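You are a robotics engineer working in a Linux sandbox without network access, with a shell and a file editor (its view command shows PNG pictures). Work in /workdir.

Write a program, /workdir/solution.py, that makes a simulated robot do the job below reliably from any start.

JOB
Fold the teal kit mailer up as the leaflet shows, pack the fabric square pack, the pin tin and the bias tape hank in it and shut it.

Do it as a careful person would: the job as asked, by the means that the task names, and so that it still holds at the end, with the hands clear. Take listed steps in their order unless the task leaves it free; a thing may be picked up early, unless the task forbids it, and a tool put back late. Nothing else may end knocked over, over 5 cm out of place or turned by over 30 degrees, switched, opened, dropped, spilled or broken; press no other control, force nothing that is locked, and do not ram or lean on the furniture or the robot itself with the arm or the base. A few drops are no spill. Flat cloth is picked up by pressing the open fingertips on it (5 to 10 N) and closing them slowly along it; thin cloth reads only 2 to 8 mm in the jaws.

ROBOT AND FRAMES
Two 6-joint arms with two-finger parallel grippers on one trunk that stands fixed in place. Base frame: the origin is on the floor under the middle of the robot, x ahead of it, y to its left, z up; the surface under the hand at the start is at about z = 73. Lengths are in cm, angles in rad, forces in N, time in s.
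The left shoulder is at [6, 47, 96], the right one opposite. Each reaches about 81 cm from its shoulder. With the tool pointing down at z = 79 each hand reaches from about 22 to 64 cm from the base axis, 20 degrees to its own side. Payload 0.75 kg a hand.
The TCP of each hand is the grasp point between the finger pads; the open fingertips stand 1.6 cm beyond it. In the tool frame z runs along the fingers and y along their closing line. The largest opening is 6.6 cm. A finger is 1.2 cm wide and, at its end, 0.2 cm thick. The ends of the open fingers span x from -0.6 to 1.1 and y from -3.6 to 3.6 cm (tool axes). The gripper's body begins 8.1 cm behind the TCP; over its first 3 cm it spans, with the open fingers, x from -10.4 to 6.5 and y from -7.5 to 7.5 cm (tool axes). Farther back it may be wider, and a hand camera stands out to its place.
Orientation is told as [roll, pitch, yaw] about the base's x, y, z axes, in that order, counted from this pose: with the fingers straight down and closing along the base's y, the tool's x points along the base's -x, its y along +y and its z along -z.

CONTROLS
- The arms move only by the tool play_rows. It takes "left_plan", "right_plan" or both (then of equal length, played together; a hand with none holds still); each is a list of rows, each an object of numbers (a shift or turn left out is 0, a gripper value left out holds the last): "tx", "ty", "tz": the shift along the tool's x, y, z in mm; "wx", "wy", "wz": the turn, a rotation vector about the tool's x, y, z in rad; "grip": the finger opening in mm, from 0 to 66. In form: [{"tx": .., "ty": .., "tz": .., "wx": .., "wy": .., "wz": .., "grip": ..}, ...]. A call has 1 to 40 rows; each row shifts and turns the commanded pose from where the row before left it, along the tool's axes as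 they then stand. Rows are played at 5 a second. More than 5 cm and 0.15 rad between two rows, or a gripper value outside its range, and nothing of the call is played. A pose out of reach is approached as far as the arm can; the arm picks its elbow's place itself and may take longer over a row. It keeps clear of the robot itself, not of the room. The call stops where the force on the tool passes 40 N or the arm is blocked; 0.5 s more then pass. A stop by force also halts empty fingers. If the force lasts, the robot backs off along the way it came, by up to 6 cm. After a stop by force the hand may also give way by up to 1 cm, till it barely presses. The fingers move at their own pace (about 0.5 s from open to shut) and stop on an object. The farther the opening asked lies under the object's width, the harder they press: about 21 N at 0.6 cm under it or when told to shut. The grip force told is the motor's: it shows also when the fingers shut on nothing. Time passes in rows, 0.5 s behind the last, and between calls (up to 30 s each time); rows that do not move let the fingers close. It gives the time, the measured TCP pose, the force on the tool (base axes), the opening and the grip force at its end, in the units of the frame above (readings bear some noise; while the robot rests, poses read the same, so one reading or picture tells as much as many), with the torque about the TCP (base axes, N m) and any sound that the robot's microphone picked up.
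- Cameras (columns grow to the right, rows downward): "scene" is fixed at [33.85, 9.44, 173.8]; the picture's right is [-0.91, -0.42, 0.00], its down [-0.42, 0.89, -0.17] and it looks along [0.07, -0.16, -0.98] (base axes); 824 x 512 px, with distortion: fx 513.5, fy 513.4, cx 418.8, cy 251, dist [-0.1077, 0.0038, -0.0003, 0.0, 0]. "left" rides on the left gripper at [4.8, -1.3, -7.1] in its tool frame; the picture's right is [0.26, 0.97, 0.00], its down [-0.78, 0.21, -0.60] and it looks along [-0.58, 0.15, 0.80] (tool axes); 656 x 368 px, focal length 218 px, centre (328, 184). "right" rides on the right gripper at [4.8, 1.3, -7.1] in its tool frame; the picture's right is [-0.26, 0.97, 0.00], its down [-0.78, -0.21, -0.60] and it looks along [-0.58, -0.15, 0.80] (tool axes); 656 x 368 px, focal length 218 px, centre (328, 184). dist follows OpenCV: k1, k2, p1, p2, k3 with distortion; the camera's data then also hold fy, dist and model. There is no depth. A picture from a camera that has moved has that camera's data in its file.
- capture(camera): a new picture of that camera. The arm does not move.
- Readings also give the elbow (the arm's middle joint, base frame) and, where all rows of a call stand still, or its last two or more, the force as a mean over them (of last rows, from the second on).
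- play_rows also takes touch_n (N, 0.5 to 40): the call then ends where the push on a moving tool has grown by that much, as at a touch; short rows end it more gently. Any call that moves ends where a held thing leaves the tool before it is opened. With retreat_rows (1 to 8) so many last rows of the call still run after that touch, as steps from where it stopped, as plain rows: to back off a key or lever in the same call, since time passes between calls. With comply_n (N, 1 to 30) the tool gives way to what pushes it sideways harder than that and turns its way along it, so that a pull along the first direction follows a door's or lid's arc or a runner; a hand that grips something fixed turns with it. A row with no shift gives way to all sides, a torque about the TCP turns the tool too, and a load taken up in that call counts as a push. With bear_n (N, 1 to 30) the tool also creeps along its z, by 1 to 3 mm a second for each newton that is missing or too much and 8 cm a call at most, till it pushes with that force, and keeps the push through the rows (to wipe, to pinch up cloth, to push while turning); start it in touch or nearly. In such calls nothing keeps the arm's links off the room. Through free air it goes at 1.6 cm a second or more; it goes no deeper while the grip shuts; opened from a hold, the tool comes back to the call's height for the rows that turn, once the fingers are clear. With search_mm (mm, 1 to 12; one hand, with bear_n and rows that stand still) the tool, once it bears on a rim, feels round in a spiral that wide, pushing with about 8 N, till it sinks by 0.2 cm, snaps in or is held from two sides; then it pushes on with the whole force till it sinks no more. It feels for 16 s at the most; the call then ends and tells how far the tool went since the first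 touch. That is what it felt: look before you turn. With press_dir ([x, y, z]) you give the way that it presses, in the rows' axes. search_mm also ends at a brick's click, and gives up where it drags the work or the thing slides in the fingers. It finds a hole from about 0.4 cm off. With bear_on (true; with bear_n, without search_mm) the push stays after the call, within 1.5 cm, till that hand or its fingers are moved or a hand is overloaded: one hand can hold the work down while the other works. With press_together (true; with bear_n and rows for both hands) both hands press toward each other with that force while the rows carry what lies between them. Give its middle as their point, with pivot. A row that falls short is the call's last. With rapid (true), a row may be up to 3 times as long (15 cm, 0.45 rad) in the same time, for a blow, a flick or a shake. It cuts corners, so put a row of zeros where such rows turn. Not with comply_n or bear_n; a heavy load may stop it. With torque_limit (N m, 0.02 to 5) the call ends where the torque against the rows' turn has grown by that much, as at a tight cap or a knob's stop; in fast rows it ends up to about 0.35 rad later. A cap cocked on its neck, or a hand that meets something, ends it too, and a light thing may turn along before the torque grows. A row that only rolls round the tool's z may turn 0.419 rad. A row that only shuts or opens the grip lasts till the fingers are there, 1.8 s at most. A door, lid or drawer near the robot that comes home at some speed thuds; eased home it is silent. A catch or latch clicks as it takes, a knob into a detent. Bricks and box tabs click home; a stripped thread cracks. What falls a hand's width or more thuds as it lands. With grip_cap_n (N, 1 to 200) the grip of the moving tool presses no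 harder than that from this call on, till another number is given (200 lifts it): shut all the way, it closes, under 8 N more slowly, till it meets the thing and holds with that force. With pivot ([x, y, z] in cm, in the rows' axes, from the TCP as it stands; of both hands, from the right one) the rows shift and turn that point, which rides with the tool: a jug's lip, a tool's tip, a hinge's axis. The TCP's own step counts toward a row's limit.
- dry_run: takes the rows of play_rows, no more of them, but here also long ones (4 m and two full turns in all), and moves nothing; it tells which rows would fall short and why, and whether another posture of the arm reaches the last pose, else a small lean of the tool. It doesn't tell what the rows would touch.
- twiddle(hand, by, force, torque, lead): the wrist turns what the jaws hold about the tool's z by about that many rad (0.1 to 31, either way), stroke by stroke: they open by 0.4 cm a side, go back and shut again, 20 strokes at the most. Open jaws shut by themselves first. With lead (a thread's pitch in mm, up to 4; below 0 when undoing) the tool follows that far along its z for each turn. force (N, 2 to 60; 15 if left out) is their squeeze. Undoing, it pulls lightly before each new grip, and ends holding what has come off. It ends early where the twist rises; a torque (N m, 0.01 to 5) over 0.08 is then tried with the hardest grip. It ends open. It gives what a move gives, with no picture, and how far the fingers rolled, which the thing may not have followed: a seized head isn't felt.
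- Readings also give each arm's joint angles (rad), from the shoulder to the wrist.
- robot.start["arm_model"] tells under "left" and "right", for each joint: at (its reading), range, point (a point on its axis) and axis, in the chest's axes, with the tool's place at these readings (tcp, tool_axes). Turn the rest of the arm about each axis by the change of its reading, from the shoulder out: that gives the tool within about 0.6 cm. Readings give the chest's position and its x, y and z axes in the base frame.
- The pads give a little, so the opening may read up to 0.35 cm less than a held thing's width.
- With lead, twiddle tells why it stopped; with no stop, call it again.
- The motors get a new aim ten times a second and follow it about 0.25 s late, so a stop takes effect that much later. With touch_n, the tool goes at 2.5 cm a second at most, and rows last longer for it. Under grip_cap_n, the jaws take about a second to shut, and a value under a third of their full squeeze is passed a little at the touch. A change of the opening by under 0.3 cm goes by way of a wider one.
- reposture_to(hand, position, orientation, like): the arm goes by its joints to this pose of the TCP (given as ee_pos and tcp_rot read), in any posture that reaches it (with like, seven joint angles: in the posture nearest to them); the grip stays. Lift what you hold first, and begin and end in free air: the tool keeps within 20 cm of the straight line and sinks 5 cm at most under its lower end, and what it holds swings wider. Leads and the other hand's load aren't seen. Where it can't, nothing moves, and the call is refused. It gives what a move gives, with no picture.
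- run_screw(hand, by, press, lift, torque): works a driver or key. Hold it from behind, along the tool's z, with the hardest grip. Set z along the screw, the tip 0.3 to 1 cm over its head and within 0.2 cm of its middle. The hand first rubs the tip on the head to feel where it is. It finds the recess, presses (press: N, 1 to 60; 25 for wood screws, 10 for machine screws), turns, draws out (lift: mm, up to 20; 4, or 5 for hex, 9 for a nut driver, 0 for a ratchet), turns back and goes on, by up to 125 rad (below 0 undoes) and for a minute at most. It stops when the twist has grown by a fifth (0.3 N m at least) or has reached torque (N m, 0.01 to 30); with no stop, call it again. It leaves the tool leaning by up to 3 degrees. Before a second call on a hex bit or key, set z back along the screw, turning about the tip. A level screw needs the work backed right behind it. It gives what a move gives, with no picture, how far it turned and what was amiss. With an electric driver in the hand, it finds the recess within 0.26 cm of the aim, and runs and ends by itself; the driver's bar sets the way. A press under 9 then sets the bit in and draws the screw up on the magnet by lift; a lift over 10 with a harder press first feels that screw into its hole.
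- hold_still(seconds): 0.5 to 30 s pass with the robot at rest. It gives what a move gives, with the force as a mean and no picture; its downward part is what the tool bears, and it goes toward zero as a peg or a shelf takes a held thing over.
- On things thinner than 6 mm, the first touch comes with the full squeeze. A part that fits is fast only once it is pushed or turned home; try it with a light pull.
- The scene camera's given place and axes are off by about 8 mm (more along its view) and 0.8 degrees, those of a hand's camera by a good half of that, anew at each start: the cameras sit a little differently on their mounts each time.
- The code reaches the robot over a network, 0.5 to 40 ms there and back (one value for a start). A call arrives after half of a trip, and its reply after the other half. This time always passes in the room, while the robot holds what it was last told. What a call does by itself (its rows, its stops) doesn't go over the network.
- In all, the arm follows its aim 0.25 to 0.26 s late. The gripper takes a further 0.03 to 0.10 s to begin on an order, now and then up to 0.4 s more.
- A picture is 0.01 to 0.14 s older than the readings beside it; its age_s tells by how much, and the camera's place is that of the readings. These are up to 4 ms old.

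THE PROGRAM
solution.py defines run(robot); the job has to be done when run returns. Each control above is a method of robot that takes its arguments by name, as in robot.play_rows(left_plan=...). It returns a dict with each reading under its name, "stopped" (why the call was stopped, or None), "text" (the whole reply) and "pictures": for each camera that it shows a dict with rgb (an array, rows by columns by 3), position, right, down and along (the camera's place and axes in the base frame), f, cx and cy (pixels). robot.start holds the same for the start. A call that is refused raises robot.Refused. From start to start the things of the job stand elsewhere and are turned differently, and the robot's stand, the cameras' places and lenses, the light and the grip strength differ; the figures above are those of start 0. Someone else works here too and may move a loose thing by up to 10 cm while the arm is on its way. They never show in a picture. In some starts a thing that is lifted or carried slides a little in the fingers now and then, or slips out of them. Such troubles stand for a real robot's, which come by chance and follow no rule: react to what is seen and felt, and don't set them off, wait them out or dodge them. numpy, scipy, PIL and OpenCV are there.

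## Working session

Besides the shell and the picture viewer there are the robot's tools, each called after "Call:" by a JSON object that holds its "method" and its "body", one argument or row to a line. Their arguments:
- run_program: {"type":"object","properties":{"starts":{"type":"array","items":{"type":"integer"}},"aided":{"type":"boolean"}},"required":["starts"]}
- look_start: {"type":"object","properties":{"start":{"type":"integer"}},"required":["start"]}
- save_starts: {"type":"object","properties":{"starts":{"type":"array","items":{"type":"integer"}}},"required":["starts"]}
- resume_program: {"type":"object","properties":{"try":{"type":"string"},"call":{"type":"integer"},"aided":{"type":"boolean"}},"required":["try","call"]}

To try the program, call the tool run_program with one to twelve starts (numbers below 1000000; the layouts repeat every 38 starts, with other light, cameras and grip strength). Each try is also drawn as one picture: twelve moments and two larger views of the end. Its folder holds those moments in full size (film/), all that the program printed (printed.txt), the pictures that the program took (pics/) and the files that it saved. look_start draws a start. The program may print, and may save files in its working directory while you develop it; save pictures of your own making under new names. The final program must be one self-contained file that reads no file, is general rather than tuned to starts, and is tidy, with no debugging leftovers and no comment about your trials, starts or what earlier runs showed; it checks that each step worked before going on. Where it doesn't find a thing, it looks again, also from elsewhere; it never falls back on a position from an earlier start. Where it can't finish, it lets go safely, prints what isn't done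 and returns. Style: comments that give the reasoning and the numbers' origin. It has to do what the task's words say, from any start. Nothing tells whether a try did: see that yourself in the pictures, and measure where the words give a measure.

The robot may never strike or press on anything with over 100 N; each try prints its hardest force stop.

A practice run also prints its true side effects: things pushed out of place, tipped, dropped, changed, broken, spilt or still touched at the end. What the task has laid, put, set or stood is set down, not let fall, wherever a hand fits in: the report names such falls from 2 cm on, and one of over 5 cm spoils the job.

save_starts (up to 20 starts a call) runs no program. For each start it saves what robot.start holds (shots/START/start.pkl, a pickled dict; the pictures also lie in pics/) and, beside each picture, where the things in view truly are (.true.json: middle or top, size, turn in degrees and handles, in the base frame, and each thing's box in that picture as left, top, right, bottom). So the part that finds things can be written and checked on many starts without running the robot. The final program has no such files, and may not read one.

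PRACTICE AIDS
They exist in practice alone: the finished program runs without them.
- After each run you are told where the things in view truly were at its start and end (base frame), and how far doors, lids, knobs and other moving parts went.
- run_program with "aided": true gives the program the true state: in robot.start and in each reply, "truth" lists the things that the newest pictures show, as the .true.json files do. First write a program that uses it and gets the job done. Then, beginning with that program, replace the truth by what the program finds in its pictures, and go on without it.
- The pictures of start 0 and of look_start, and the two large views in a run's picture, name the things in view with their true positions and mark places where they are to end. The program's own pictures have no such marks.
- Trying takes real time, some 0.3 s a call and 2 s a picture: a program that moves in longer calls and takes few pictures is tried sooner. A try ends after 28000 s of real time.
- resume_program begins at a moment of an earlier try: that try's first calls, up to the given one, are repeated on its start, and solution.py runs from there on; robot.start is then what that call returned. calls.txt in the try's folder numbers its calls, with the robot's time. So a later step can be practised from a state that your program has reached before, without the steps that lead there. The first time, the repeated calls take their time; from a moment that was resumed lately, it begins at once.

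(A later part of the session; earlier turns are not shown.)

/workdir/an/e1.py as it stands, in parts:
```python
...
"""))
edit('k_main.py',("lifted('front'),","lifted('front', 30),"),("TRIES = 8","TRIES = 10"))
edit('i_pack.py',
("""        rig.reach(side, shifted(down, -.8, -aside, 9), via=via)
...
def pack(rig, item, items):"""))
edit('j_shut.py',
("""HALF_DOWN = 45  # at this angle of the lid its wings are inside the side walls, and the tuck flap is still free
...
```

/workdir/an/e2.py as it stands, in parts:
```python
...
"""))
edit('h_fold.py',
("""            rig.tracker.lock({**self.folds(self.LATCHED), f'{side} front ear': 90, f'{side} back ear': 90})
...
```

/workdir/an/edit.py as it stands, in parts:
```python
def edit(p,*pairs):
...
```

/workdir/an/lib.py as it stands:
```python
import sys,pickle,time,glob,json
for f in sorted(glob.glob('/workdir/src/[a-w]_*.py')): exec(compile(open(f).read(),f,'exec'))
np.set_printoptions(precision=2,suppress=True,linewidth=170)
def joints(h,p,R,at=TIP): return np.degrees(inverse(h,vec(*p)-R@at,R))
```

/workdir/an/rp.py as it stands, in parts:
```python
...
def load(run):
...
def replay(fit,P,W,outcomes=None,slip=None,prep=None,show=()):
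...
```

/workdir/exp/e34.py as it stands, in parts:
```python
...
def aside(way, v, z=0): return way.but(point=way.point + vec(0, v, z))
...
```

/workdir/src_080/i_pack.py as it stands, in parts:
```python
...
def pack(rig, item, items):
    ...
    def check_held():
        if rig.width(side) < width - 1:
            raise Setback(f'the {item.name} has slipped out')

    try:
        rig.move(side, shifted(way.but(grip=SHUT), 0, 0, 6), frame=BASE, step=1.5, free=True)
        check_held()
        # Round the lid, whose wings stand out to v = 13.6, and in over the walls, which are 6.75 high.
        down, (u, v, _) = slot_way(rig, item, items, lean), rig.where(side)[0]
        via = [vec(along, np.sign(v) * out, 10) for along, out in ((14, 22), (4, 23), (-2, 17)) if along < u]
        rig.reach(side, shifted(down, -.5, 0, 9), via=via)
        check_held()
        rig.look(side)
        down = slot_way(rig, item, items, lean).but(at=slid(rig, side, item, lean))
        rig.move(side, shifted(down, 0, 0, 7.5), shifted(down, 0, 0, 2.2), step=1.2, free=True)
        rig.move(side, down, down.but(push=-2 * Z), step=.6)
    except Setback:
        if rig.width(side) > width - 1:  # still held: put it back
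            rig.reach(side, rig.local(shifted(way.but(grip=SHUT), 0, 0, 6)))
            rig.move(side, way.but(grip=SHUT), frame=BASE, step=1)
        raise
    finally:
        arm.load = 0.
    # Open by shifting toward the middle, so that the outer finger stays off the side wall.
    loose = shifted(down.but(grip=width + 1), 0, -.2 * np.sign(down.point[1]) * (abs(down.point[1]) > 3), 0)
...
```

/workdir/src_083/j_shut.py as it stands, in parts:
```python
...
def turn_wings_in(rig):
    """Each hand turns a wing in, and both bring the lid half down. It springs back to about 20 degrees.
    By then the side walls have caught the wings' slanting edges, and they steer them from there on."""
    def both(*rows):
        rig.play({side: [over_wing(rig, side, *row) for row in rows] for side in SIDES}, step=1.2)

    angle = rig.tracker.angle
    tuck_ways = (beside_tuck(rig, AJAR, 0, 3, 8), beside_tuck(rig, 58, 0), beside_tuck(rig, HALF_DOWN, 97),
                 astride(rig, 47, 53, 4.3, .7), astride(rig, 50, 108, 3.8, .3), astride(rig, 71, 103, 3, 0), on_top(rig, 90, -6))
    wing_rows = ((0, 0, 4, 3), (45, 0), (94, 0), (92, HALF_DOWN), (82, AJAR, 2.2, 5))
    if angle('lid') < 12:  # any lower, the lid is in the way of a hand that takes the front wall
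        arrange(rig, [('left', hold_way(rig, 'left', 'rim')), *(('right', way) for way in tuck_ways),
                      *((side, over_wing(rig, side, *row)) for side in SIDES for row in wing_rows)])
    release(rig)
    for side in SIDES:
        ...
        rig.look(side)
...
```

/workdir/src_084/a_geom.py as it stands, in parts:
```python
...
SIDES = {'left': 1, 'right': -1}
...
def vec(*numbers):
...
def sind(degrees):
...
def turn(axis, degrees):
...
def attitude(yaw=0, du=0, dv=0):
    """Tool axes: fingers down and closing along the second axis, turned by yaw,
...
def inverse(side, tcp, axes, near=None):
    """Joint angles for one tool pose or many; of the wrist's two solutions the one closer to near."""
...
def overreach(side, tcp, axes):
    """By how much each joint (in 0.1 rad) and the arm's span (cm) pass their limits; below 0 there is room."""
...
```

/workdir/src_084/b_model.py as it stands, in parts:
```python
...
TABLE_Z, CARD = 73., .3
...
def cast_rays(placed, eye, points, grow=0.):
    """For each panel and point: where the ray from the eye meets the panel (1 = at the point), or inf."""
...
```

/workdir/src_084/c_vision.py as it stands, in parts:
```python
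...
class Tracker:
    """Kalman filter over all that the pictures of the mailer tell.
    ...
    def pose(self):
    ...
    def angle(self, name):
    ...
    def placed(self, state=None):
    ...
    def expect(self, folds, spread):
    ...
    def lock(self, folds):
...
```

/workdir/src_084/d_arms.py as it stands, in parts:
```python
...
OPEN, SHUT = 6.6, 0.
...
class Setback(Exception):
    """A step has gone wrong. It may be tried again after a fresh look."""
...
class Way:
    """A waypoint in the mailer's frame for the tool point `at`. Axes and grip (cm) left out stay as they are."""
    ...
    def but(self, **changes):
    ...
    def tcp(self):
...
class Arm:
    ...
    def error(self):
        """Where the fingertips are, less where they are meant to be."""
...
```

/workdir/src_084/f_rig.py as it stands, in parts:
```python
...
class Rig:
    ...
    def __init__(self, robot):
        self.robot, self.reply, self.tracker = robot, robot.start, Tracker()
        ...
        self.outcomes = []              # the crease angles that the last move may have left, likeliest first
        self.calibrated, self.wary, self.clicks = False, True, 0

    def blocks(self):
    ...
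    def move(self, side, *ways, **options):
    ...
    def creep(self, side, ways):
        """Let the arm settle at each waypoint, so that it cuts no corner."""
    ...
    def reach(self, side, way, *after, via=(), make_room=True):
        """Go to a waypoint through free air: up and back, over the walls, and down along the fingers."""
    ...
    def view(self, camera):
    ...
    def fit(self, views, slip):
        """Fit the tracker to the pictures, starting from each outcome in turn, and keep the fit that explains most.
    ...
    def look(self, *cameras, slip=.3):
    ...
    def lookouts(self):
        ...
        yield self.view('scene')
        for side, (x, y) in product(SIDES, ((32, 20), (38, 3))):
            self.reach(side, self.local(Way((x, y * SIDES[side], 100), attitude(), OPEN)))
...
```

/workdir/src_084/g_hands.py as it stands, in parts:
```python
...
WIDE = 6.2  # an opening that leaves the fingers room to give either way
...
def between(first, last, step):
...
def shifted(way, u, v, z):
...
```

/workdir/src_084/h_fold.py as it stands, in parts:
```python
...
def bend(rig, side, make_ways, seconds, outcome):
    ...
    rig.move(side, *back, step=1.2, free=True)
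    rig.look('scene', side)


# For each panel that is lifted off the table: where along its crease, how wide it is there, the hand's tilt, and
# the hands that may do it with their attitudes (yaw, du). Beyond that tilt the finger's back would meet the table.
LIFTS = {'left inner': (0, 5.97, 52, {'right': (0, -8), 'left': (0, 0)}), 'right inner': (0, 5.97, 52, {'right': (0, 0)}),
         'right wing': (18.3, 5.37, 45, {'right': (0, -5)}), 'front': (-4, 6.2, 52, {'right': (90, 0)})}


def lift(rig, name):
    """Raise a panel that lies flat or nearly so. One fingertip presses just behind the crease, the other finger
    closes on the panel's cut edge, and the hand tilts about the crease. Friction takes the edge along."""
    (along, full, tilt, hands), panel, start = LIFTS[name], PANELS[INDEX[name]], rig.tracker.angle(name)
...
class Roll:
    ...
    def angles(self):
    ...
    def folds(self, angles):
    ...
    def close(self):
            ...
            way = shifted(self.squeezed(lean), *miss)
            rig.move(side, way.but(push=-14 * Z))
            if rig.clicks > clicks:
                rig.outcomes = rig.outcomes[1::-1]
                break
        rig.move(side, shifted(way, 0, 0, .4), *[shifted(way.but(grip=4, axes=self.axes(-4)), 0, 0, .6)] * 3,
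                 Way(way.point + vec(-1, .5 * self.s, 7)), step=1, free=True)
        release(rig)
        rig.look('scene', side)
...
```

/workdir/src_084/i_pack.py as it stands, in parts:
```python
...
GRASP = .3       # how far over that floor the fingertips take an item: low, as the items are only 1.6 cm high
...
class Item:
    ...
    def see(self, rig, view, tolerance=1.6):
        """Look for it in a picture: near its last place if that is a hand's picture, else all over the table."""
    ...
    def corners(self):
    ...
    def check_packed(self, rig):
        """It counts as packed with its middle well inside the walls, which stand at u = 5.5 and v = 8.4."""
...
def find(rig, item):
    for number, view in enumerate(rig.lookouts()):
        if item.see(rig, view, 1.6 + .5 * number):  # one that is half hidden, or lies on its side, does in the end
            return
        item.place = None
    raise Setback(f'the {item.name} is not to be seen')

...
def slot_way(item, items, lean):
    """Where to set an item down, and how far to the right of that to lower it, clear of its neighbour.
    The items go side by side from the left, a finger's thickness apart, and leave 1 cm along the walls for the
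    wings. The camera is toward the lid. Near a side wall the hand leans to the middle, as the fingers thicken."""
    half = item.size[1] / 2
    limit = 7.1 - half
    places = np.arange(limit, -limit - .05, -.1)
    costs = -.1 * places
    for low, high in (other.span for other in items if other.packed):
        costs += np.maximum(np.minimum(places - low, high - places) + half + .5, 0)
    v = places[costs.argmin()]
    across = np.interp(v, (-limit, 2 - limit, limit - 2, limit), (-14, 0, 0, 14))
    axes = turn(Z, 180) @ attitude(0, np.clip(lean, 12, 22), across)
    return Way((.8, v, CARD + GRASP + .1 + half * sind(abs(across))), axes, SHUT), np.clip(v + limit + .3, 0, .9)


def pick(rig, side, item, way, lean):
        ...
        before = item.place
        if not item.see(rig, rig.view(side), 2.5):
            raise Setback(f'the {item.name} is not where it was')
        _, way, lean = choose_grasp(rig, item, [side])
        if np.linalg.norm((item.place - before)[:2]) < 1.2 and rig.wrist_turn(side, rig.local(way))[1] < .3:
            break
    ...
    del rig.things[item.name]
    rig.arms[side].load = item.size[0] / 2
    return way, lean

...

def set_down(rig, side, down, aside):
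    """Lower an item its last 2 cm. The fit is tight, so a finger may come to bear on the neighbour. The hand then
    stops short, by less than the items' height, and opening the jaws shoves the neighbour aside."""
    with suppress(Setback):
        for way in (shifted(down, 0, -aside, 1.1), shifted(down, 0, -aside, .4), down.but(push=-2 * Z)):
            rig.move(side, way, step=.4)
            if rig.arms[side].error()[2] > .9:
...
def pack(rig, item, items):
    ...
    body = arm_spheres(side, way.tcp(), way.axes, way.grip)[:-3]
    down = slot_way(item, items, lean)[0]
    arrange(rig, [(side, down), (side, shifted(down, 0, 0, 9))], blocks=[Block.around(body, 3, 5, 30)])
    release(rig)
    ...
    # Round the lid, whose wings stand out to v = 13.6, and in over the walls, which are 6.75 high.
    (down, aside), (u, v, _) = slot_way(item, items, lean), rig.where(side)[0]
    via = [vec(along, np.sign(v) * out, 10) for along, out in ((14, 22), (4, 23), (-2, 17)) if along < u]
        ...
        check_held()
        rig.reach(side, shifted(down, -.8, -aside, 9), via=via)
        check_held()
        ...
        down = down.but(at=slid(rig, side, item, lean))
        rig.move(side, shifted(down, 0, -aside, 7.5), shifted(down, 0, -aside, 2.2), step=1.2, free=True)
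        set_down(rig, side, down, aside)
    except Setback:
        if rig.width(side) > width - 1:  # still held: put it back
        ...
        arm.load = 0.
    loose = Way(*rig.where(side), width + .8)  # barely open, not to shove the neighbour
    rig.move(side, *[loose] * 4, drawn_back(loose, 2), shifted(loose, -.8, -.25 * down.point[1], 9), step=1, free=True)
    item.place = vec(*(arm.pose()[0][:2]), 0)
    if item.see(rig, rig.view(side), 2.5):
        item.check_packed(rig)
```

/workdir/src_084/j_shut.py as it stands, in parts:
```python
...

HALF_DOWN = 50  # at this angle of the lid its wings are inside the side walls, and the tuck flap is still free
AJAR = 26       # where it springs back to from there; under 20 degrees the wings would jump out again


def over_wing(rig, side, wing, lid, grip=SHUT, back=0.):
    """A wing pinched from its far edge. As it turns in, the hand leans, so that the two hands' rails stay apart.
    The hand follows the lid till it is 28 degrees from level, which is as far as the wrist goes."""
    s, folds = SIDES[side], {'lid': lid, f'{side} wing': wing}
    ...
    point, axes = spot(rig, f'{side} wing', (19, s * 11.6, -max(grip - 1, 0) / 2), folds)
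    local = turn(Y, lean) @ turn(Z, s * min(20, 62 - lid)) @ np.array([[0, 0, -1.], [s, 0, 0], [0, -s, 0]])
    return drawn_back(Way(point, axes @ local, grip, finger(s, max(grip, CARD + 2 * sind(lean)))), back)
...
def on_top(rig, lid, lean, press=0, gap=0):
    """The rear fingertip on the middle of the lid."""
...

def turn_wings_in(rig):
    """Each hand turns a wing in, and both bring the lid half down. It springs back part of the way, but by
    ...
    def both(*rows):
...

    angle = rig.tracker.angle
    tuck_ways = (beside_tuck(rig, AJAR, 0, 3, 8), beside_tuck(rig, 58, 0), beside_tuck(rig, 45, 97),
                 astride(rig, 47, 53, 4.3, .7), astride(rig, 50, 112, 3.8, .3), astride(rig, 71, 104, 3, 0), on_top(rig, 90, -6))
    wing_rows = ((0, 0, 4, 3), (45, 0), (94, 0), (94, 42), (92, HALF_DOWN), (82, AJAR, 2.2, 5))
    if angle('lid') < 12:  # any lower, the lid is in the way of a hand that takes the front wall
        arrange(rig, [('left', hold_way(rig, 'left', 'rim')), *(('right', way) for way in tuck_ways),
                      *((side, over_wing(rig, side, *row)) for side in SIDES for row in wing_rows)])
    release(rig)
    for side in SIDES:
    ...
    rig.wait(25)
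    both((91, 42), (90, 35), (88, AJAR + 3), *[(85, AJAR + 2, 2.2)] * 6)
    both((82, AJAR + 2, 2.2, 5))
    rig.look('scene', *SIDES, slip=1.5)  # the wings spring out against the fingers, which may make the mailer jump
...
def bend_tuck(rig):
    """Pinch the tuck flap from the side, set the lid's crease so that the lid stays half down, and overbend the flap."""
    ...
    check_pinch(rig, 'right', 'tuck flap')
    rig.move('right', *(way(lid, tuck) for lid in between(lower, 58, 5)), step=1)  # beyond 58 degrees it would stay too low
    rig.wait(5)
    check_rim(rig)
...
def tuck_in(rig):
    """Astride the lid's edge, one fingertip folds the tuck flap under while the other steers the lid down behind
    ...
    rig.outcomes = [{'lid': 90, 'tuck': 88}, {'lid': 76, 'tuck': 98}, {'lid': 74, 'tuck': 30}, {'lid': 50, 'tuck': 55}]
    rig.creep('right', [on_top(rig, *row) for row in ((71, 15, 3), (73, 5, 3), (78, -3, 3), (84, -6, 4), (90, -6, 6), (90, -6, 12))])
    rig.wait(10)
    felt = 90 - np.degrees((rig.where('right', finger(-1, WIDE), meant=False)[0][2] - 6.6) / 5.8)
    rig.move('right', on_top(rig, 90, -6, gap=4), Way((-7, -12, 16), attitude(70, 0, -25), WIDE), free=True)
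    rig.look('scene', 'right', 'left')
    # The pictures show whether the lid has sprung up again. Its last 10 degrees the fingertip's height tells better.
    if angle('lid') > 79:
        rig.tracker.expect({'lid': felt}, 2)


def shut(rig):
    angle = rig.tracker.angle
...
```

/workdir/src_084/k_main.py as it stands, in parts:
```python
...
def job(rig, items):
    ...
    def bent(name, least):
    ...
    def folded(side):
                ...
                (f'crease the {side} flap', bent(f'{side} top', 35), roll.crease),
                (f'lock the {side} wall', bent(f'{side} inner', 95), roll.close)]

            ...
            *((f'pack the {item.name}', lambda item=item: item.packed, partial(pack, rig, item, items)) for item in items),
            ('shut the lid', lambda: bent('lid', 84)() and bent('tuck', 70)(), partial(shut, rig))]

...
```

```bash
cd /workdir/an; cat > e3.py <<'EOF'
from edit import edit
edit('i_pack.py',
('''        if item.see(rig, view, 1.6 + .5 * number):  # one that is half hidden, or lies on its side, does in the end
            return
        item.place = None
''','''        if item.see(rig, view, 1.6 + .35 * number):  # one that is half hidden, or lies on its side, does in the end
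            return
        if item.place is not None and cast_rays(rig.tracker.placed(), view.eye, item.corners() + Z).min() < 1:
            return  # the lid hides the place where it was seen before; the hand looks there before it grasps
        item.place = None
'''),
('''    """Where to set an item down, and how far to the right of that to lower it, clear of its neighbour.
    The items go side by side from the left, a finger's thickness apart, and leave 1 cm along the walls for the
    wings. The camera is toward the lid. Near a side wall the hand leans to the middle, as the fingers thicken."""
    half = item.size[1] / 2
    limit = 7.1 - half
    places = np.arange(limit, -limit - .05, -.1)
    costs = -.1 * places
    for low, high in (other.span for other in items if other.packed):
        costs += np.maximum(np.minimum(places - low, high - places) + half + .5, 0)
    v = places[costs.argmin()]
    across = np.interp(v, (-limit, 2 - limit, limit - 2, limit), (-14, 0, 0, 14))
    axes = turn(Z, 180) @ attitude(0, np.clip(lean, 12, 22), across)
    return Way((.8, v, CARD + GRASP + .1 + half * sind(abs(across))), axes, SHUT), np.clip(v + limit + .3, 0, .9)
''','''    """Where to set an item down: beside the others and as far from them as can be, but over 1 cm from where the
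    wings come down. The camera is toward the lid. The fingers thicken upward, so near a side wall the hand leans to
    the middle, and in a tight gap it stays 0.4 cm higher."""
    half = item.size[1] / 2
    limit = 7 - half
    places, gaps = np.linspace(limit, -limit, 100), np.full(100, 20.)
    for low, high in (other.span for other in items if other.packed):
        gaps = np.minimum(gaps, np.maximum(low - places, places - high) - half)
    v = places[gaps.argmax()]
    across = np.interp(v, (-limit, 2 - limit, limit - 2, limit), (-14, 0, 0, 14))
    axes = turn(Z, 180) @ attitude(0, np.clip(lean, 12, 22), across)
    return Way((.8, v, CARD + GRASP + .1 + half * sind(abs(across)) + .4 * (gaps.max() < 1)), axes, SHUT)
'''),
('''        if not item.see(rig, rig.view(side), 2.5):
            raise Setback(f'the {item.name} is not where it was')
''','''        if not item.see(rig, rig.view(side), 2.5):
            item.place = None
            raise Setback(f'the {item.name} is not where it was')
'''),
('''    rig.arms[side].load = item.size[0] / 2
''','''    item.place, rig.arms[side].load = None, item.size[0] / 2
'''),
('''def set_down(rig, side, down, aside):
    """Lower an item its last 2 cm. The fit is tight, so a finger may come to bear on the neighbour. The hand then
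    stops short, by less than the items' height, and opening the jaws shoves the neighbour aside."""
    with suppress(Setback):
        for way in (shifted(down, 0, -aside, 1.1), shifted(down, 0, -aside, .4), down.but(push=-2 * Z)):
''','''def set_down(rig, side, down):
    """Lower an item its last 2 cm. The fit is tight, so a finger may come to bear on a neighbour.
    The hand then stops short, by less than the items' height."""
    with suppress(Setback):
        for way in (shifted(down, 0, 0, 1), shifted(down, 0, 0, .4), down.but(push=-2 * Z)):
'''),
("    down = slot_way(item, items, lean)[0]\n","    down = slot_way(item, items, lean)\n"),
("    (down, aside), (u, v, _) = slot_way","    down, (u, v, _) = slot_way"),
("shifted(down, -.8, -aside, 9), via=via)","shifted(down, -.8, 0, 9), via=via)"),
('''        rig.move(side, shifted(down, 0, -aside, 7.5), shifted(down, 0, -aside, 2.2), step=1.2, free=True)
        set_down(rig, side, down, aside)
''','''        rig.move(side, shifted(down, 0, 0, 7.5), shifted(down, 0, 0, 2.2), step=1.2, free=True)
        set_down(rig, side, down)
'''),
("width + .8)  # barely open, not to shove the neighbour","width + .7)  # barely open, not to shove the neighbours"),
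('''    item.place = vec(*(arm.pose()[0][:2]), 0)
    if item.see(rig, rig.view(side), 2.5):
        item.check_packed(rig)
''','''    item.place, view = vec(*(arm.pose()[0][:2]), 0), rig.view(side)
    rig.fit([view], .3)  # a finger may have nudged the mailer
    if item.see(rig, view, 2.5):
        item.check_packed(rig)
    else:
        item.place = None
'''))
edit('f_rig.py',
("product(SIDES, ((32, 20), (38, 3)))","product(SIDES, ((32, 20), (38, 3), (48, 20)))"),
("        self.calibrated, self.wary, self.clicks = False, True, 0\n",
 """        self.wary = True                # whether a hand's picture alone may tell that the mailer has moved
        self.lid = 'open'               # or 'doubtful' after a setback in shutting it, or 'shut' once pressed home
        self.calibrated, self.clicks = False, 0
"""))
edit('h_fold.py',
('''            rig.move(side, way.but(push=-14 * Z))
            if rig.clicks > clicks:
''','''            try:
                rig.move(side, way.but(push=-14 * Z))
            except Setback:  # a stop by force does no harm once the tabs are in
                if rig.clicks == clicks:
                    raise
            if rig.clicks > clicks:
'''),
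('''        rig.look('scene', side)
        if self.angles()[2] > 90 and self.angles()[0] > 84:
            rig.tracker.lock({**self.folds(self.LATCHED), f'{side} front ear': 90, f'{side} back ear': 90})
            if rig.tracker.angle(f'{self.other} inner') > 95:  # all four ears are trapped, which keeps their walls upright
                rig.tracker.lock({'back': 90, 'front': 89})
''','''        rig.look('scene', side)

    def latched(self):
        """Whether the wall is seen to stand, which it does only on its tabs. From then on its angles are known."""
        tracker, (outer, _, inner) = self.rig.tracker, self.angles()
        if outer < 84 or inner < 90:
            return False
        tracker.lock({**self.folds(self.LATCHED), f'{self.side} front ear': 90, f'{self.side} back ear': 90})
        if tracker.angle(f'{self.other} inner') > 95:  # all four ears are trapped, which keeps their walls upright
            tracker.lock({'back': 90, 'front': 89})
        return True
'''))
edit('k_main.py',
("bent(f'{side} inner', 95), roll.close)","roll.latched, roll.close)"),
("lambda: bent('lid', 84)() and bent('tuck', 70)(), partial(shut, rig)","lambda: rig.lid == 'shut', partial(shut, rig)"))
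edit('j_shut.py',
('''HALF_DOWN = 50  #''','''HALF_DOWN = 52  #'''),
('''AJAR = 26       # where it springs back to from there; under 20 degrees the wings would jump out again
''','''AJAR = 29       # where it springs back to from there; under 24 degrees the wings may jump out again
# The states in which a setback may leave the lid, close enough together for the tracker to find the true one.
LID_STATES = [{'lid': lid, 'left wing': left, 'right wing': right, 'tuck': tuck} for lid, left, right, tuck in (
    *product((3, 15), (0,), (0,), (0,)), *product((3, 15), (54,), (54,), (0, 25, 52)),
    *product((24,), (54, 82), (54, 82), (0, 25, 52)), *product((35, 47), (87,), (87,), (0, 25, 52)),
    *product((60, 75, 90), (89,), (89,), (40, 95)))]
'''),
('''    The hand follows the lid till it is 28 degrees from level, which is as far as the wrist goes."""''',
 '''    It slants just enough to clear the tuck flap, as it must follow the lid down and the wrist goes only so far."""'''),
("turn(Z, s * min(20, 62 - lid))","turn(Z, s * 13)"),
("(94, 0), (94, 42), (92, HALF_DOWN)","(94, 0), (92, HALF_DOWN)"),
("both((91, 42), (90, 35), (88, AJAR + 3), *[(85, AJAR + 2, 2.2)] * 6)","both((91, 44), (90, 37), (88, AJAR + 3), *[(85, AJAR + 1, 2.2)] * 6)"),
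("both((82, AJAR + 2, 2.2, 5))","both((82, AJAR + 1, 2.2, 5))"),
('''    rig.move('right', *(way(lid, tuck) for lid in between(lower, 58, 5)), step=1)  # beyond 58 degrees it would stay too low
''','''    for lid in between(lower, 58, 9)[1:]:  # from beyond 58 degrees it would stay too low
        rig.move('right', way(lid, tuck), step=.9)
        if np.linalg.norm(rig.arms['right'].error()) > 1.3:  # the crease alone holds the hand back by 0.5 cm
            raise Setback('a wing is caught on the rim')
'''),
('''    rig.creep('right', [on_top(rig, *row) for row in ((71, 15, 3), (73, 5, 3), (78, -3, 3), (84, -6, 4), (90, -6, 6), (90, -6, 12))])
''','''    rig.creep('right', [on_top(rig, max(lid, angle('lid')), lean, press) for lid, lean, press in (
        (71, 15, 3), (73, 5, 3), (78, -3, 3), (84, -6, 4), (90, -6, 6), (90, -6, 12))])
'''),
('''Way((-7, -12, 16), attitude(70, 0, -25), WIDE), free=True)''','''facing_lid('right'), free=True)'''),
('''    if angle('lid') > 79:
        rig.tracker.expect({'lid': felt}, 2)
''','''    if angle('lid') > 79:
        rig.tracker.expect({'lid': felt}, 2)
    if angle('lid') > 84 and angle('tuck') > 70:
        rig.lid = 'shut'
'''),
('''def turn_wings_in(rig):''','''def facing_lid(side):
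    """Where a hand's camera sees the lid from in front and from its side."""
    return Way((-7, 12 * SIDES[side], 16), attitude(-70 * SIDES[side], 0, 25 * SIDES[side]), WIDE)


def inspect_lid(rig):
    """From above, a lid that stands nearly upright looks much like one that is shut, so both hands look too."""
    for side in SIDES:
        with suppress(Setback):
            rig.reach(side, shifted(facing_lid(side), -1, 4 * SIDES[side], 0), make_room=False)
    rig.outcomes = [{}, *LID_STATES]
    rig.look('scene', *SIDES)


def turn_wings_in(rig):'''),
('''    angle = rig.tracker.angle
    if min(angle('left wing'), angle('right wing')) < 70 and angle('lid') < 36:
        turn_wings_in(rig)
    elif angle('tuck') < 45:
        bend_tuck(rig)
    else:
        tuck_in(rig)
''','''    """Do the next of the three stages. Which that is, the lid's state tells, since a stage can come undone."""
    angle, doubt, rig.lid = rig.tracker.angle, rig.lid == 'doubtful', 'open'
    try:
        if doubt:
            inspect_lid(rig)
        # A wing that is caught on the rim hardly shows. Turning the wings in again does no harm while the flap is straight.
        caught = min(angle('left wing'), angle('right wing')) < 70 or doubt and angle('tuck') < 45
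        if angle('lid') < (40 if caught else 24):
            turn_wings_in(rig)
        elif angle('tuck') < 45:
            bend_tuck(rig)
        else:
            tuck_in(rig)
    except (Setback, rig.robot.Refused):
        rig.lid, rig.outcomes = 'doubtful', [{}, *LID_STATES]
        raise
'''))
EOF
python e3.py; cat dry.py | head -80; cat ov.py | head -30; cat mont.py | head -30
```

```text
"""Kinematic harness: runs the job with ideal arms and card on the saved layouts; reports what lacks reach or room."""
from lib import *
import os
PARTS = ['f+'] * 18 + ['f-'] * 18 + ['rail'] * 10 + ['cam', 'mount', 'stalk'] + ['wrist'] * 3 + ['load'] + ['arm'] * 3
class R0:
    class Refused(Exception): pass
def truth(i):
    T={}
    for c in ('scene','left','right'):
        for t in json.load(open(f'../shots/{i}/pics/000_{c}.true.json'))['things']: T.setdefault(t['name'],t)
    return T
class Fake(Rig):
    def __init__(s,i):
        r=R0(); r.start=pickle.load(open(f'../shots/{i}/start.pkl','rb')); super().__init__(r); s.T=truth(i); s.w={'left':6.6,'right':6.6}; s.bad={}; s.t=0; s.calls=0; s.moves=[]
    def wait(s,sec): s.t+=sec
    def note(s,k,x):
        if x>0:
            f=sys._getframe(2); n=[]
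            while f.f_code.co_name in('move','creep','play','reach','travel','both'): n.append(f.f_code.co_name); f=f.f_back
            if 'reach' in n and os.environ.get('FAST'): return
            k=f"{k}@{f.f_code.co_name}:{f.f_lineno}{'r' if 'reach' in n else 't' if 'travel' in n else ''}"
            s.bad[k]=max(s.bad.get(k,0),x)
    def play(s,paths,step=3.,free=False,frame=None,**o):
        frame=frame or s.tracker.frame(); n=0; s.calls+=1
        for h,ways in paths.items():
            a=s.arms[h]; st=a.expand(ways,frame,step); n=max(n,len(st))
            for k,todo in enumerate(st):
                g0=a.goal; a.row(*todo); tcp,axes=todo[:2]
                ov=overreach(h,tcp,axes)
                for j in range(6): s.note(f'{h[0]}j{j+1}',ov[j]-(.8 if j not in(2,4) else 2))
                s.note(h[0]+'span',ov[6]-.6); s.note(h[0]+'jump',np.abs(a.goal-g0).max()-.45)
                sp=arm_spheres(h,tcp,axes,max(a.grip,0),0)
                for name,b in s.things.items():
                    if name==getattr(s,'cur',None): continue
                    d=sp[:,3]-b.distance(sp[:,:3])-(.3 if name=='plate' else 0); 
                    if name=='tray' and getattr(s,'cur',None): continue
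                    s.note(f'{h[0]}{PARTS[d.argmax()]}-{name[:4]}',d.max()-.05)
                if free and step>2:
                    d=(sp[:,3]-panel_distances(s.tracker.placed(),sp[:,:3])); i,j=np.unravel_index(d.argmax(),d.shape)
                    if PARTS[j][0]!='f' and PARTS[j]!='load': s.note(f'{h[0]}{PARTS[j]}-{PANELS[i].name}',d.max())
                    o2=s.arms[OTHER[h]]; so=arm_spheres(o2.side,*o2.pose(),o2.grip); s.note('arms',(sp[:,3][:,None]+so[:,3]-cdist(sp[:,:3],so[:,:3])).max())
            if a.goal[4]<0: s.note(h[0]+'FLIP',9); a.goal=inverse(h,*forward(h,a.goal)[:2]); a.aim=a.goal
            a.read=a.goal; s.w[h]=a.grip if a.grip>0 else s.shutw
        s.t+=n*.2+.5
        if 'grip_cap_n' not in o and any(abs(w.push[2]+14)<.01 and abs(w.point[2]-1.4)<.1 for ws in paths.values() for w in ws): s.clicks+=1
    shutw=.3
    def width(s,h): return s.w[h]
    def view(s,c): return type('V',(),{'name':c})()
    def fit(s,views,slip):
        if s.outcomes: s.tracker.expect(s.outcomes[0],1)
        s.outcomes=[]; return True
def see(self,rig,view,tolerance=0):
    t=rig.T[self.name]
    if getattr(rig,'held',None)==self.name:
        p,R=rig.arms[view.name].pose(); o,B=rig.tracker.frame(); self.rel=rig.slot
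        self.place=vec(*(o+B@self.rel)[:2],rig.tracker.pose()[2])
    else: self.place=vec(*t['centre'][:2],t['yaw'])
    rig.things[self.name]=Block.around(self.corners(), 0, 0, 2.1, loose=True); return True
def slid(rig,side,item,lean): rig.held=item.name; rig.slot=rig.where(side)[0]*(1,1,0)+(.8,.6,0); return TIP
_carry=carry
def carry(rig,pose,press):
    a=rig.tracker.pose(); _carry(rig,pose,press); rig.tracker.state[Tracker.PLACE]=pose
    if np.any(a!=pose): rig.moves.append(('2' if all(k.hold for k in rig.arms.values()) else '')+str(pose.round().astype(int).tolist())); [rig.note('slide-'+k,-b.distance(put(np.linspace(a,pose,9),outline(rig.tracker.angles()))).min()) for k,b in rig.things.items()]
_cg=choose_grasp
def choose_grasp(rig,item,sides):
    r=_cg(rig,item,sides)
    if len(sides)>1: rig.moves.append(f'{r[0][0].upper()}{r[2]}')
    return r
import lib; lib.slid=slid; lib.carry=carry; lib.choose_grasp=choose_grasp
if os.environ.get('FAST'):
    _rf=Planner.refine; Planner.refine=lambda s,ways: ways if any(w.loose for w in ways) else _rf(s,ways)
def go(i,verbose=False):
    rig=Fake(i); items=make_items(); b=rig.T['teal kit mailer']; rig.tracker.state[Tracker.PLACE]=*b['centre'][:2],(b['yaw']+270)%360-180
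    Item.see=see; map_room(rig,View('scene',rig.robot.start,rig.whites['scene']),items); rig.nearest=max(24,b['centre'][0]-7.5)
    print(i,rig.tracker.pose(),[k for k in rig.things if k[:4] in('enve','leaf')]); t0=time.time()
    for h in SIDES: rig.park(h)
    calibrate(rig); rig.calibrated=True; out=''; moves=[]
    for name,done,act in job(rig,items)[:int(os.environ.get("LAST",99))]:
        rig.cur=name[9:] if name.startswith('pack') else None
        n=0
"""ov.py RUN call... : pictures of the fit ending at that call, with the truth's outline (yellow) and the fitted (red)"""
from lib import *
from mont import pics
import glob
def mkview(rec,P,white=None):
    n,cam,data,joints,loaded,truth=rec
    d=dict(data); d['rgb']=cv2.imread(P[n])[...,::-1].copy()
    reply={'pictures':{cam:d}}
    if joints is not None:
        q=joints*[-1,1,1,-1,1,-1] if cam=='left' else joints
        reply[cam+'_joint angles']=[q[0],q[1],0,*q[2:]]
    v=View(cam,reply,white[cam],loaded) if white else View(cam,reply,loaded); v.truth=truth; v.n=n; return v
def draw(im,T,v,state,col):
    pose=T.camera(v,state)[:2]
    for c in T.outlines(state):
        px,dp=v.pixels(pose,np.linspace(c,np.roll(c,1,0),40).reshape(-1,3))
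        for p in px[dp>1]:
            if abs(p).max()<3000: im[max(0,min(im.shape[0]-1,int(p[1]+.5))),max(0,min(im.shape[1]-1,int(p[0]+.5)))]=col
if __name__=='__main__':
    fits,seen,P=pics(sys.argv[1]); ims=[]
    for a in sys.argv[2:]:
        recs,state,cov,outcomes,slip,who=min(fits,key=lambda f:abs(f[0][-1][0]-int(a)))
        T=Tracker(); T.state=state.copy()
        for rec in recs:
            v=mkview(rec,P); im=cv2.imread(P[rec[0]])
            if v.name=='scene':
                c=v.pixels(T.camera(v)[:2],T.frame()[0][None])[0][0].astype(int); im=im[max(0,c[1]-95):c[1]+95,max(0,c[0]-164):c[0]+164]
            ims.append(cv2.resize(im,(656,380)))
    if len(ims)%2: ims.append(0*ims[0])
    cv2.imwrite('/workdir/tmp/a.png',np.vstack([np.hstack(ims[i:i+2]) for i in range(0,len(ims),2)]))
"""mont.py RUN call[:cam] ... -> tmp/a.png ; pictures by dev call number"""
import sys,glob,pickle,cv2,numpy as np,os
def pics(run):
    d=glob.glob(f'/workdir/runs/{run}')[0]
    fits,seen=pickle.load(open(d+'/fits.pkl','rb'))
    ps=sorted(glob.glob(d+'/pics/*.png'),key=lambda p:int(os.path.basename(p).split('_')[0]))
    ps=ps[-len(seen):]
    return fits,seen,{s[0][0]:p for p,s in zip(ps,seen)}
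if __name__=='__main__':
    fits,seen,P=pics(sys.argv[1]); ims=[]
    for a in sys.argv[2:]:
        n=min(P,key=lambda k:abs(k-int(a))); im=cv2.resize(cv2.imread(P[n]),(656,380)); cv2.putText(im,f'{n} '+os.path.basename(P[n]),(5,20),0,.6,(0,0,255),2); ims.append(im)
    if len(ims)%2: ims.append(0*ims[0])
    cv2.imwrite('/workdir/tmp/a.png',np.vstack([np.hstack(ims[i:i+2]) for i in range(0,len(ims),2)]))
```

```bash
cd /workdir; grep -h "bend_tuck:1808" runs/084_*/log.txt | cut -c1-150; cd an; cat > t1.py <<'EOF'
from rp import *
for run,calls in (('084_start138',(511,531,535,548)),('084_start143',(466,484,507)),('084_start117',None),('084_start119',(496,))):
    fits,P,W=load(run)
    for f in fits[-3:] if calls is None else [min(fits,key=lambda f:abs(f[0][-1][0]-c)) for c in calls]:
        t=time.time(); print(run,[r[1][0] for r in f[0]],replay(f,P,W,outcomes=lambda T,oc:[{},*LID_STATES],show=('lid','tuck','left wing','right wing')),round(time.time()-t))
for side in SIDES:
    w=shifted(facing_lid(side),-1,4*SIDES[side],0)
    for x,y,yaw in ((36,-4,-5),(36,-11,-13),(35,-8,-25),(38,-14,-20),(33,0,5)):
        B=turn(Z,yaw); r=overreach(side,vec(x,y,73)+B@w.tcp(),B@w.axes); print(side,x,y,yaw,r.argmax(),r.max().round(1))
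EOF
(FAST=1 python dry.py 1 > ../tmp/d1.txt 2>&1 &) ; python t1.py; sleep 45; cat ../tmp/d1.txt | cut -c1-260
```

```text
463 bend_tuck:1808 r -6.7,-6.2,14.7 e 0.1,0.2,0.4 F 2,4,6 g0.19 H 2,-2,19 LW=90 T=5 RW=88 L=54 
468 bend_tuck:1808 r -6.7,-6.3,14.8 e 0.1,0.1,0.5 F 1,-5,7 g0.19 H 1,-1,18 |35.7,-5.0,-22.0,0.1,0.0| LW=90 T=5 RW=88 L=53 
507 bend_tuck:1808 r -6.8,-6.6,14.6 e 0.0,-0.2,0.3 F 0,-2,7 g0.17 H -0,-2,17 PT<37.4,-0.7,74.1,15.0,0.0> LW=88 RW=88 L=53 
484 bend_tuck:1808 r -6.8,-6.5,14.8 e 0.0,-0.1,0.5 F 1,-4,6 g0.20 H -1,1,21 LW=88 RW=88 L=53 
458 bend_tuck:1808 r -6.9,-6.5,14.6 e -0.0,-0.1,0.3 F 3,0,4 g0.19 H -1,-2,19 LW=88 LT=95 LI=85 T=6 RW=88 L=54 
481 bend_tuck:1808 r -6.9,-6.4,14.5 e -0.0,-0.0,0.2 F 3,-2,4 g0.22 H 1,-1,19 |36.4,-7.4,-7.0,0.0,0.0| LW=90 T=4 RW=88 L=55 
442 bend_tuck:1808 r -6.8,-6.5,14.6 e 0.0,-0.1,0.3 F 3,-4,6 g0.20 H 1,-1,20 |35.0,-4.6,-9.0,0.1,0.0| LW=90 RW=88 L=54 
521 bend_tuck:1808 r -3.4,-6.7,17.8 e 0.0,0.0,0.0 F 0,-2,10 g0.31 stopped in row 15 (right hand): the force on the tool passed its limit at 40 N (the 
473 bend_tuck:1808 r -6.7,-6.5,14.6 e 0.2,-0.1,0.4 F 4,2,5 g0.19 H 2,-2,18 |34.4,-4.1,-13.0,0.0,0.0| LW=90 T=4 RW=88 L=54 
476 bend_tuck:1808 r -3.2,-6.5,17.5 e 3.6,-0.1,3.2 F 16,4,32 g0.63 H 3,-3,19 |33.7,-7.8,-16.0,0.1,0.0| FSP<36.0,-2.4,74.2,165.0,0.0> PT<35.6,-7.1,74.1
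457 bend_tuck:1808 r -6.8,-6.4,14.5 e 0.1,0.0,0.3 F 0,-3,10 g0.20 H 1,-3,19 LW=89 T=6 RW=88 L=54 
084_start138 ['s', 'l', 'r'] 511 turn_wings_in:1783 ok err [ 0.5  0.3 -0.6] L:23/22 T:-3/0 LBE:81/90 LT:53/80 LW:83/82 RW:84/82 10
084_start138 ['l'] 531 press_on:1094 ok err [ 0.4 -0.   1.1] L:15/19 T:28/29 LT:54/95 LI:99/85 LW:54/54 RW:79/78 8
084_start138 ['r'] 535 tuck_in:1827 ok err [ 0.7  0.2 -0.5] L:17/19 T:27/29 LT:51/95 LI:99/85 LW:51/54 RW:54/78 3
084_start138 ['s'] 548 find_mailer:1867 ok err [ 0.7  0.1 -0.8] L:19/24 T:27/29 RW:82/80 4
084_start143 ['s', 'l', 'r'] 466 turn_wings_in:1783 ok err [ 0.6 -0.2 -1. ] L:26/23 T:-2/0 LW:84/83 RW:83/83 10
084_start143 ['r'] 484 tuck_in:1827 ok err [ 1.2 -0.3 -0.8] L:30/22 T:50/56 LT:80/95 LI:100/85 LW:87/73 RW:87/80 3
084_start143 ['s'] 507 find_mailer:1867 ok err [ 0.5 -0.3 -1.4] L:11/14 T:-0/48 RW:0/54 3
084_start117 ['s', 'r', 'l'] 551 tuck_in:1842 ok err [-0.1 -0.  -0.6] L:78/79 T:93/98 LT:80/95 LI:100/84 LW:89/93 RW:89/89 15
084_start117 ['s', 'r', 'l'] 563 tuck_in:1842 ok err [-0.1  0.  -0.5] L:78/79 T:93/98 LT:80/95 LI:100/84 LW:89/94 RW:89/89 15
084_start117 ['s', 'r', 'l'] 575 tuck_in:1842 ok err [ 0.   0.1 -0.5] L:78/79 T:93/98 LT:80/95 LI:100/84 LW:89/94 RW:89/89 17
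084_start119 ['s', 'r', 'l'] 496 tuck_in:1842 ok err [0.3 0.5 1. ] L:82/91 T:93/88 LT:80/95 LI:100/85 LW:89/88 RW:89/89 16
left 36 -4 -5 4 -4.1
left 36 -11 -13 4 -5.4
left 35 -8 -25 4 -6.9
left 38 -14 -20 1 -5.7
left 33 0 5 4 -2.5
right 36 -4 -5 4 -3.1
right 36 -11 -13 4 -2.8
right 35 -8 -25 4 -1.5
right 38 -14 -20 4 -2.5
right 33 0 5 4 -3.7
```

```bash
cd /workdir/an; FAST=1 timeout 200 python dry.py 30 2>&1 | cut -c1-260; cat ../tmp/d1.txt | cut -c1-260
```

```text
30 [ 32.  -27.4 -22. ] ['envelope 0', 'leaflet', 'leaflet top']
   lilip:2[34,-32,2] lirip:[32,-32,2] libw:[30,-24,2] lifp:[40,-24,2] folbei:[38,-24,18] folfei:[36,-23,2] forbei:[35,-20,-6] crrf:[34,-24,2] ralf:[34,-21,2] crlf:[34,-14,2] pafsp:R16 [42,-17,10] papt:R16 [42,-27,10] pabth:R26 [38,-24,-6] shl:[35,-15,10] 
   fold the right back ear in: slide-tray@arrange:184:0.4
   crease the right flap: slide-tray@arrange:184:0.4
   shut the lid: rj6@turn_wings_in:84:1.3 rj6@turn_wings_in:86:1.1
   sim 1038s calls 330 cpu 130s
1 [ 29.2 -19.2  -5. ] ['envelope 0', 'leaflet', 'leaflet top']
   lilip:2[29,-21,2] lifp:[40,-21,2] [43,-21,2] stbwu:[43,-22,2] folbei:[38,-22,26] folfei:[41,-22,18] forbei:[35,-19,18] rarf:[37,-16,34] crrf:[32,-15,18] ralf:[34,-21,2] crlf:[32,-12,10] pafsp:R16 [37,-22,42] papt:L16 [32,-4,34] pabth:L16 shl:[35,-16,10] 
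   lift the front panel: slide-tray@arrange:184:0.5
   fold the right back ear in: slide-tray@arrange:184:0.5
   raise the left flap: slide-tray@arrange:184:0.5
   lock the left wall: lj5@close:295:1.0 ljump@close:295:0.4
   shut the lid: slide-tray@arrange:184:0.6 rj6@turn_wings_in:84:1.2 rj6@turn_wings_in:86:1.3
   sim 1082s calls 333 cpu 153s
```

```bash
cd /workdir/an; grep -n "wing_rows" ../src/j_shut.py; sed -n 80,88p ../src/j_shut.py; cat > t2.py <<'EOF'
from lib import *
class R: pass
rig=R(); rig.tracker=Tracker(); T=rig.tracker
T.expect({'front':89,'back':90,**{f'{s} {k}':a for s in SIDES for k,a in (('outer',90),('top',80),('inner',100),('front ear',90),('back ear',90))}},.1)
for x,y,yaw in ((35,-15,10),(36,-11,-13),(36,-7,-6),(36,-4,-14),(36,-4,0),(37,0,15)):
    print(x,y,yaw)
    for side in SIDES:
        o=''
        for row in ((0,0,4,3),(45,0),(94,0),(94,20),(94,30),(94,42),(92,52),(82,30,2.2,5)):
            w=over_wing(rig,side,*row); B=turn(Z,yaw); p=vec(x,y,73)+B@w.tcp(); q=inverse(side,p,B@w.axes); r=overreach(side,p,B@w.axes)
            o+=f' [{q[3]:.1f} {q[4]:.1f} {q[5]:.2f} r{r.argmax()}:{r.max():.1f}]'
        print('  ',side[0],o)
EOF
python t2.py; grep -h "turn_wings_in:1769 LOOK r" ../runs/084_*/log.txt | cut -c1-90
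```

```text
67:    wing_rows = ((0, 0, 4, 3), (45, 0), (94, 0), (92, HALF_DOWN), (82, AJAR, 2.2, 5))
70:                      *((side, over_wing(rig, side, *row)) for side in SIDES for row in wing_rows)])
    both(*((wing, lid) for wing in between(max(wings.values()) + 10, 94, 12)))
    foresee(rig, *({'lid': rest, 'left wing': left, 'right wing': right}
                   for rest, left, right in ((AJAR, 84, 84), (AJAR, 53, 84), (AJAR, 84, 53), (6, 55, 55))))
    for lid in between(lid, HALF_DOWN, 10)[1:]:
        both((94 if lid < HALF_DOWN else 92, lid))
    rig.wait(25)
    both((91, 44), (90, 37), (88, AJAR + 3), *[(85, AJAR + 1, 2.2)] * 6)
    both((82, AJAR + 1, 2.2, 5))
    rig.look('scene', *SIDES, slip=1.5)  # the wings spring out against the fingers, which may make the mailer jump
35 -15 10
   l  [-0.1 1.2 0.46 r6:-2.9] [0.1 1.2 -0.48 r6:-2.8] [0.2 1.3 -1.43 r6:-1.0] [0.6 1.1 -1.75 r1:-2.3] [0.8 1.1 -1.92 r1:-2.0] [1.1 1.2 -2.09 r1:-1.2] [1.2 1.3 -2.17 r1:-0.3] [0.8 1.2 -1.69 r1:-3.1]
   r  [0.2 1.1 -1.44 r4:-7.3] [0.1 0.8 -0.52 r4:-4.3] [0.0 0.7 0.51 r4:-3.2] [-1.0 0.2 1.56 r4:1.2] [-2.1 0.4 2.70 r4:-0.2] [-2.4 0.8 3.12 r5:2.0] [-2.4 1.1 -3.04 r5:1.2] [-1.5 0.3 1.93 r4:0.2]
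36 -11 -13
   l  [-0.2 1.5 0.96 r2:0.9] [-0.0 1.2 0.09 r6:-2.5] [0.1 1.1 -0.88 r6:-2.6] [0.6 0.7 -1.34 r4:-3.2] [1.0 0.6 -1.78 r4:-2.4] [1.5 0.7 -2.30 r4:-3.2] [1.8 0.8 -2.54 r1:-3.3] [0.9 0.6 -1.49 r4:-2.9]
   r  [0.2 0.9 -0.92 r4:-5.7] [-0.0 0.7 0.17 r4:-3.9] [-0.2 0.7 1.24 r4:-3.7] [-0.9 0.6 2.07 r4:-2.9] [-1.3 0.7 2.45 r4:-3.9] [-1.5 0.9 2.77 r5:-1.5] [-1.6 1.1 2.90 r5:-0.2] [-1.1 0.8 2.09 r4:-4.7]
36 -7 -6
   l  [-0.2 1.3 0.92 r1:-4.1] [0.0 1.0 -0.02 r1:-4.5] [0.1 1.0 -1.01 r1:-4.4] [0.7 0.7 -1.55 r4:-3.2] [1.1 0.7 -1.97 r4:-3.0] [1.5 0.8 -2.40 r4:-4.2] [1.7 0.9 -2.59 r5:-3.3] [1.0 0.7 -1.67 r4:-3.6]
   r  [0.2 1.0 -0.97 r4:-6.3] [-0.0 0.8 0.07 r4:-4.3] [-0.2 0.8 1.13 r4:-4.0] [-0.9 0.6 1.93 r4:-2.4] [-1.3 0.7 2.36 r4:-3.3] [-1.6 0.9 2.72 r5:-2.0] [-1.7 1.1 2.87 r5:-0.5] [-1.1 0.7 1.99 r4:-4.0]
36 -4 -14
   l  [-0.2 1.3 1.12 r1:-4.0] [-0.0 1.0 0.21 r1:-4.8] [0.0 0.9 -0.78 r1:-4.9] [0.6 0.5 -1.37 r4:-1.6] [1.3 0.5 -1.98 r4:-1.2] [1.8 0.6 -2.58 r4:-2.9] [2.0 0.9 -2.79 r5:-1.3] [1.1 0.5 -1.61 r4:-1.6]
   r  [0.2 0.9 -0.73 r4:-5.9] [-0.1 0.8 0.35 r4:-4.6] [-0.2 0.8 1.39 r4:-4.7] [-0.8 0.8 2.03 r4:-4.1] [-1.1 0.8 2.33 r4:-5.0] [-1.3 1.0 2.59 r5:-3.3] [-1.4 1.2 2.71 r5:-2.1] [-1.0 0.9 2.02 r4:-5.8]
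36 -4 0
   l  [-0.2 1.1 0.86 r1:-5.6] [0.0 1.0 -0.12 r1:-5.7] [0.1 0.9 -1.12 r1:-5.4] [0.7 0.7 -1.72 r4:-3.5] [1.1 0.7 -2.09 r4:-3.7] [1.5 0.9 -2.45 r5:-4.7] [1.6 1.0 -2.62 r5:-3.0] [1.0 0.8 -1.79 r4:-4.3]
   r  [0.2 1.1 -1.02 r4:-7.0] [0.0 0.8 -0.02 r4:-4.8] [-0.1 0.8 1.02 r4:-4.4] [-0.9 0.6 1.79 r4:-2.0] [-1.3 0.6 2.28 r4:-2.6] [-1.7 0.8 2.69 r5:-2.3] [-1.8 1.0 2.85 r5:-0.7] [-1.1 0.7 1.91 r4:-3.2]
37 0 15
   l  [-0.1 1.0 0.63 r4:-6.3] [0.1 0.9 -0.42 r4:-5.3] [0.2 0.9 -1.43 r4:-5.5] [0.8 0.8 -1.98 r4:-4.9] [1.0 0.9 -2.24 r4:-5.6] [1.2 1.1 -2.48 r5:-4.4] [1.4 1.2 -2.58 r5:-3.4] [0.9 1.0 -1.96 r4:-6.4]
   r  [0.2 1.3 -1.22 r1:-4.6] [0.1 1.0 -0.31 r1:-5.5] [-0.0 0.9 0.68 r4:-5.3] [-0.6 0.4 1.30 r4:-0.7] [-1.4 0.4 2.09 r4:-0.4] [-2.0 0.6 2.73 r5:-1.9] [-2.2 0.9 2.92 r5:-0.0] [-1.2 0.4 1.64 r4:-0.7]
439 turn_wings_in:1769 LOOK r(0.53,0.03) ok 36.7,-4.2,-7.7 err -0.1,-0.2,-0.7 
444 turn_wings_in:1769 LOOK r(0.68,0.04) ok 37.1,-4.4,-14.4 err 0.3,0.4,0.6 
484 turn_wings_in:1769 LOOK r(0.76,0.03) ok 37.2,-1.0,12.6 err -0.2,0.0,0.6 
460 turn_wings_in:1769 LOOK r(0.52,0.05) ok 36.2,-3.8,-6.5 err 0.2,-0.5,-0.5 
435 turn_wings_in:1769 LOOK r(0.53,0.04) ok 37.1,-2.8,2.8 err -0.1,0.3,0.8 
457 turn_wings_in:1769 LOOK r(0.54,0.04) ok 36.0,-7.1,-5.8 err -0.3,0.1,0.2 
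419 turn_wings_in:1769 LOOK r(0.50,0.04) ok 35.8,-4.2,-0.7 err -0.0,-0.2,0.3 
497 turn_wings_in:1769 LOOK r(0.57,0.04) ok 35.9,-10.6,-13.4 err 0.2,0.3,-0.4 LBE:81/90 LT
450 turn_wings_in:1769 LOOK r(0.52,0.04) ok 36.2,-3.3,-0.2 err 0.2,0.5,0.8 
452 turn_wings_in:1769 LOOK r(0.60,0.04) ok 36.2,-7.8,-6.8 err 0.9,-0.7,-0.8 
434 turn_wings_in:1769 LOOK r(0.61,0.04) ok 37.0,-5.0,-15.0 err -0.9,-0.5,-1.0 
```

```bash
cd /workdir/an; python - <<'EOF'
from edit import edit
edit('j_shut.py',("(94, 0), (92, HALF_DOWN), (82","(94, 0), (94, 20), (94, 36), (94, 44), (92, HALF_DOWN), (82"),("turn(Z, s * 13)","turn(Z, s * 12)"))
EOF
(FAST=1 python dry.py 1 > ../tmp/d1.txt 2>&1 &) ; FAST=1 timeout 200 python dry.py 30 2>&1 | cut -c1-260; sleep 22; cat ../tmp/d1.txt | cut -c1-260
```

```text
30 [ 32.  -27.4 -22. ] ['envelope 0', 'leaflet', 'leaflet top']
   lilip:2[34,-32,2] lirip:[32,-32,2] libw:[30,-24,2] lifp:[40,-24,2] folbei:[38,-24,18] folfei:[36,-23,2] forbei:[35,-20,-6] crrf:[34,-24,2] ralf:[34,-21,2] crlf:[34,-14,2] pafsp:R16 [42,-17,10] papt:R16 [42,-27,10] pabth:R26 [38,-24,-6] shl:[36,-12,-6] 
   fold the right back ear in: slide-tray@arrange:184:0.4
   crease the right flap: slide-tray@arrange:184:0.4
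   shut the lid: slide-tray@arrange:184:0.6
   sim 1035s calls 330 cpu 124s
1 [ 29.2 -19.2  -5. ] ['envelope 0', 'leaflet', 'leaflet top']
   lilip:2[29,-21,2] lifp:[40,-21,2] [43,-21,2] stbwu:[43,-22,2] folbei:[38,-22,26] folfei:[41,-22,18] forbei:[35,-19,18] rarf:[37,-16,34] crrf:[32,-15,18] ralf:[34,-21,2] crlf:[32,-12,10] pafsp:R16 [37,-22,42] papt:L16 [32,-4,34] pabth:L16 shl:[35,-16,2] [35,
   lift the front panel: slide-tray@arrange:184:0.5
   fold the right back ear in: slide-tray@arrange:184:0.5
   raise the left flap: slide-tray@arrange:184:0.5
   lock the left wall: lj5@close:295:1.0 ljump@close:295:0.4
   shut the lid: slide-tray@arrange:184:0.6 rj6@turn_wings_in:84:0.4
   sim 1082s calls 335 cpu 127s
```

```bash
cd /workdir; cp -r src src_085; python build.py; wc -l solution.py
```

```text
2145 solution.py
```

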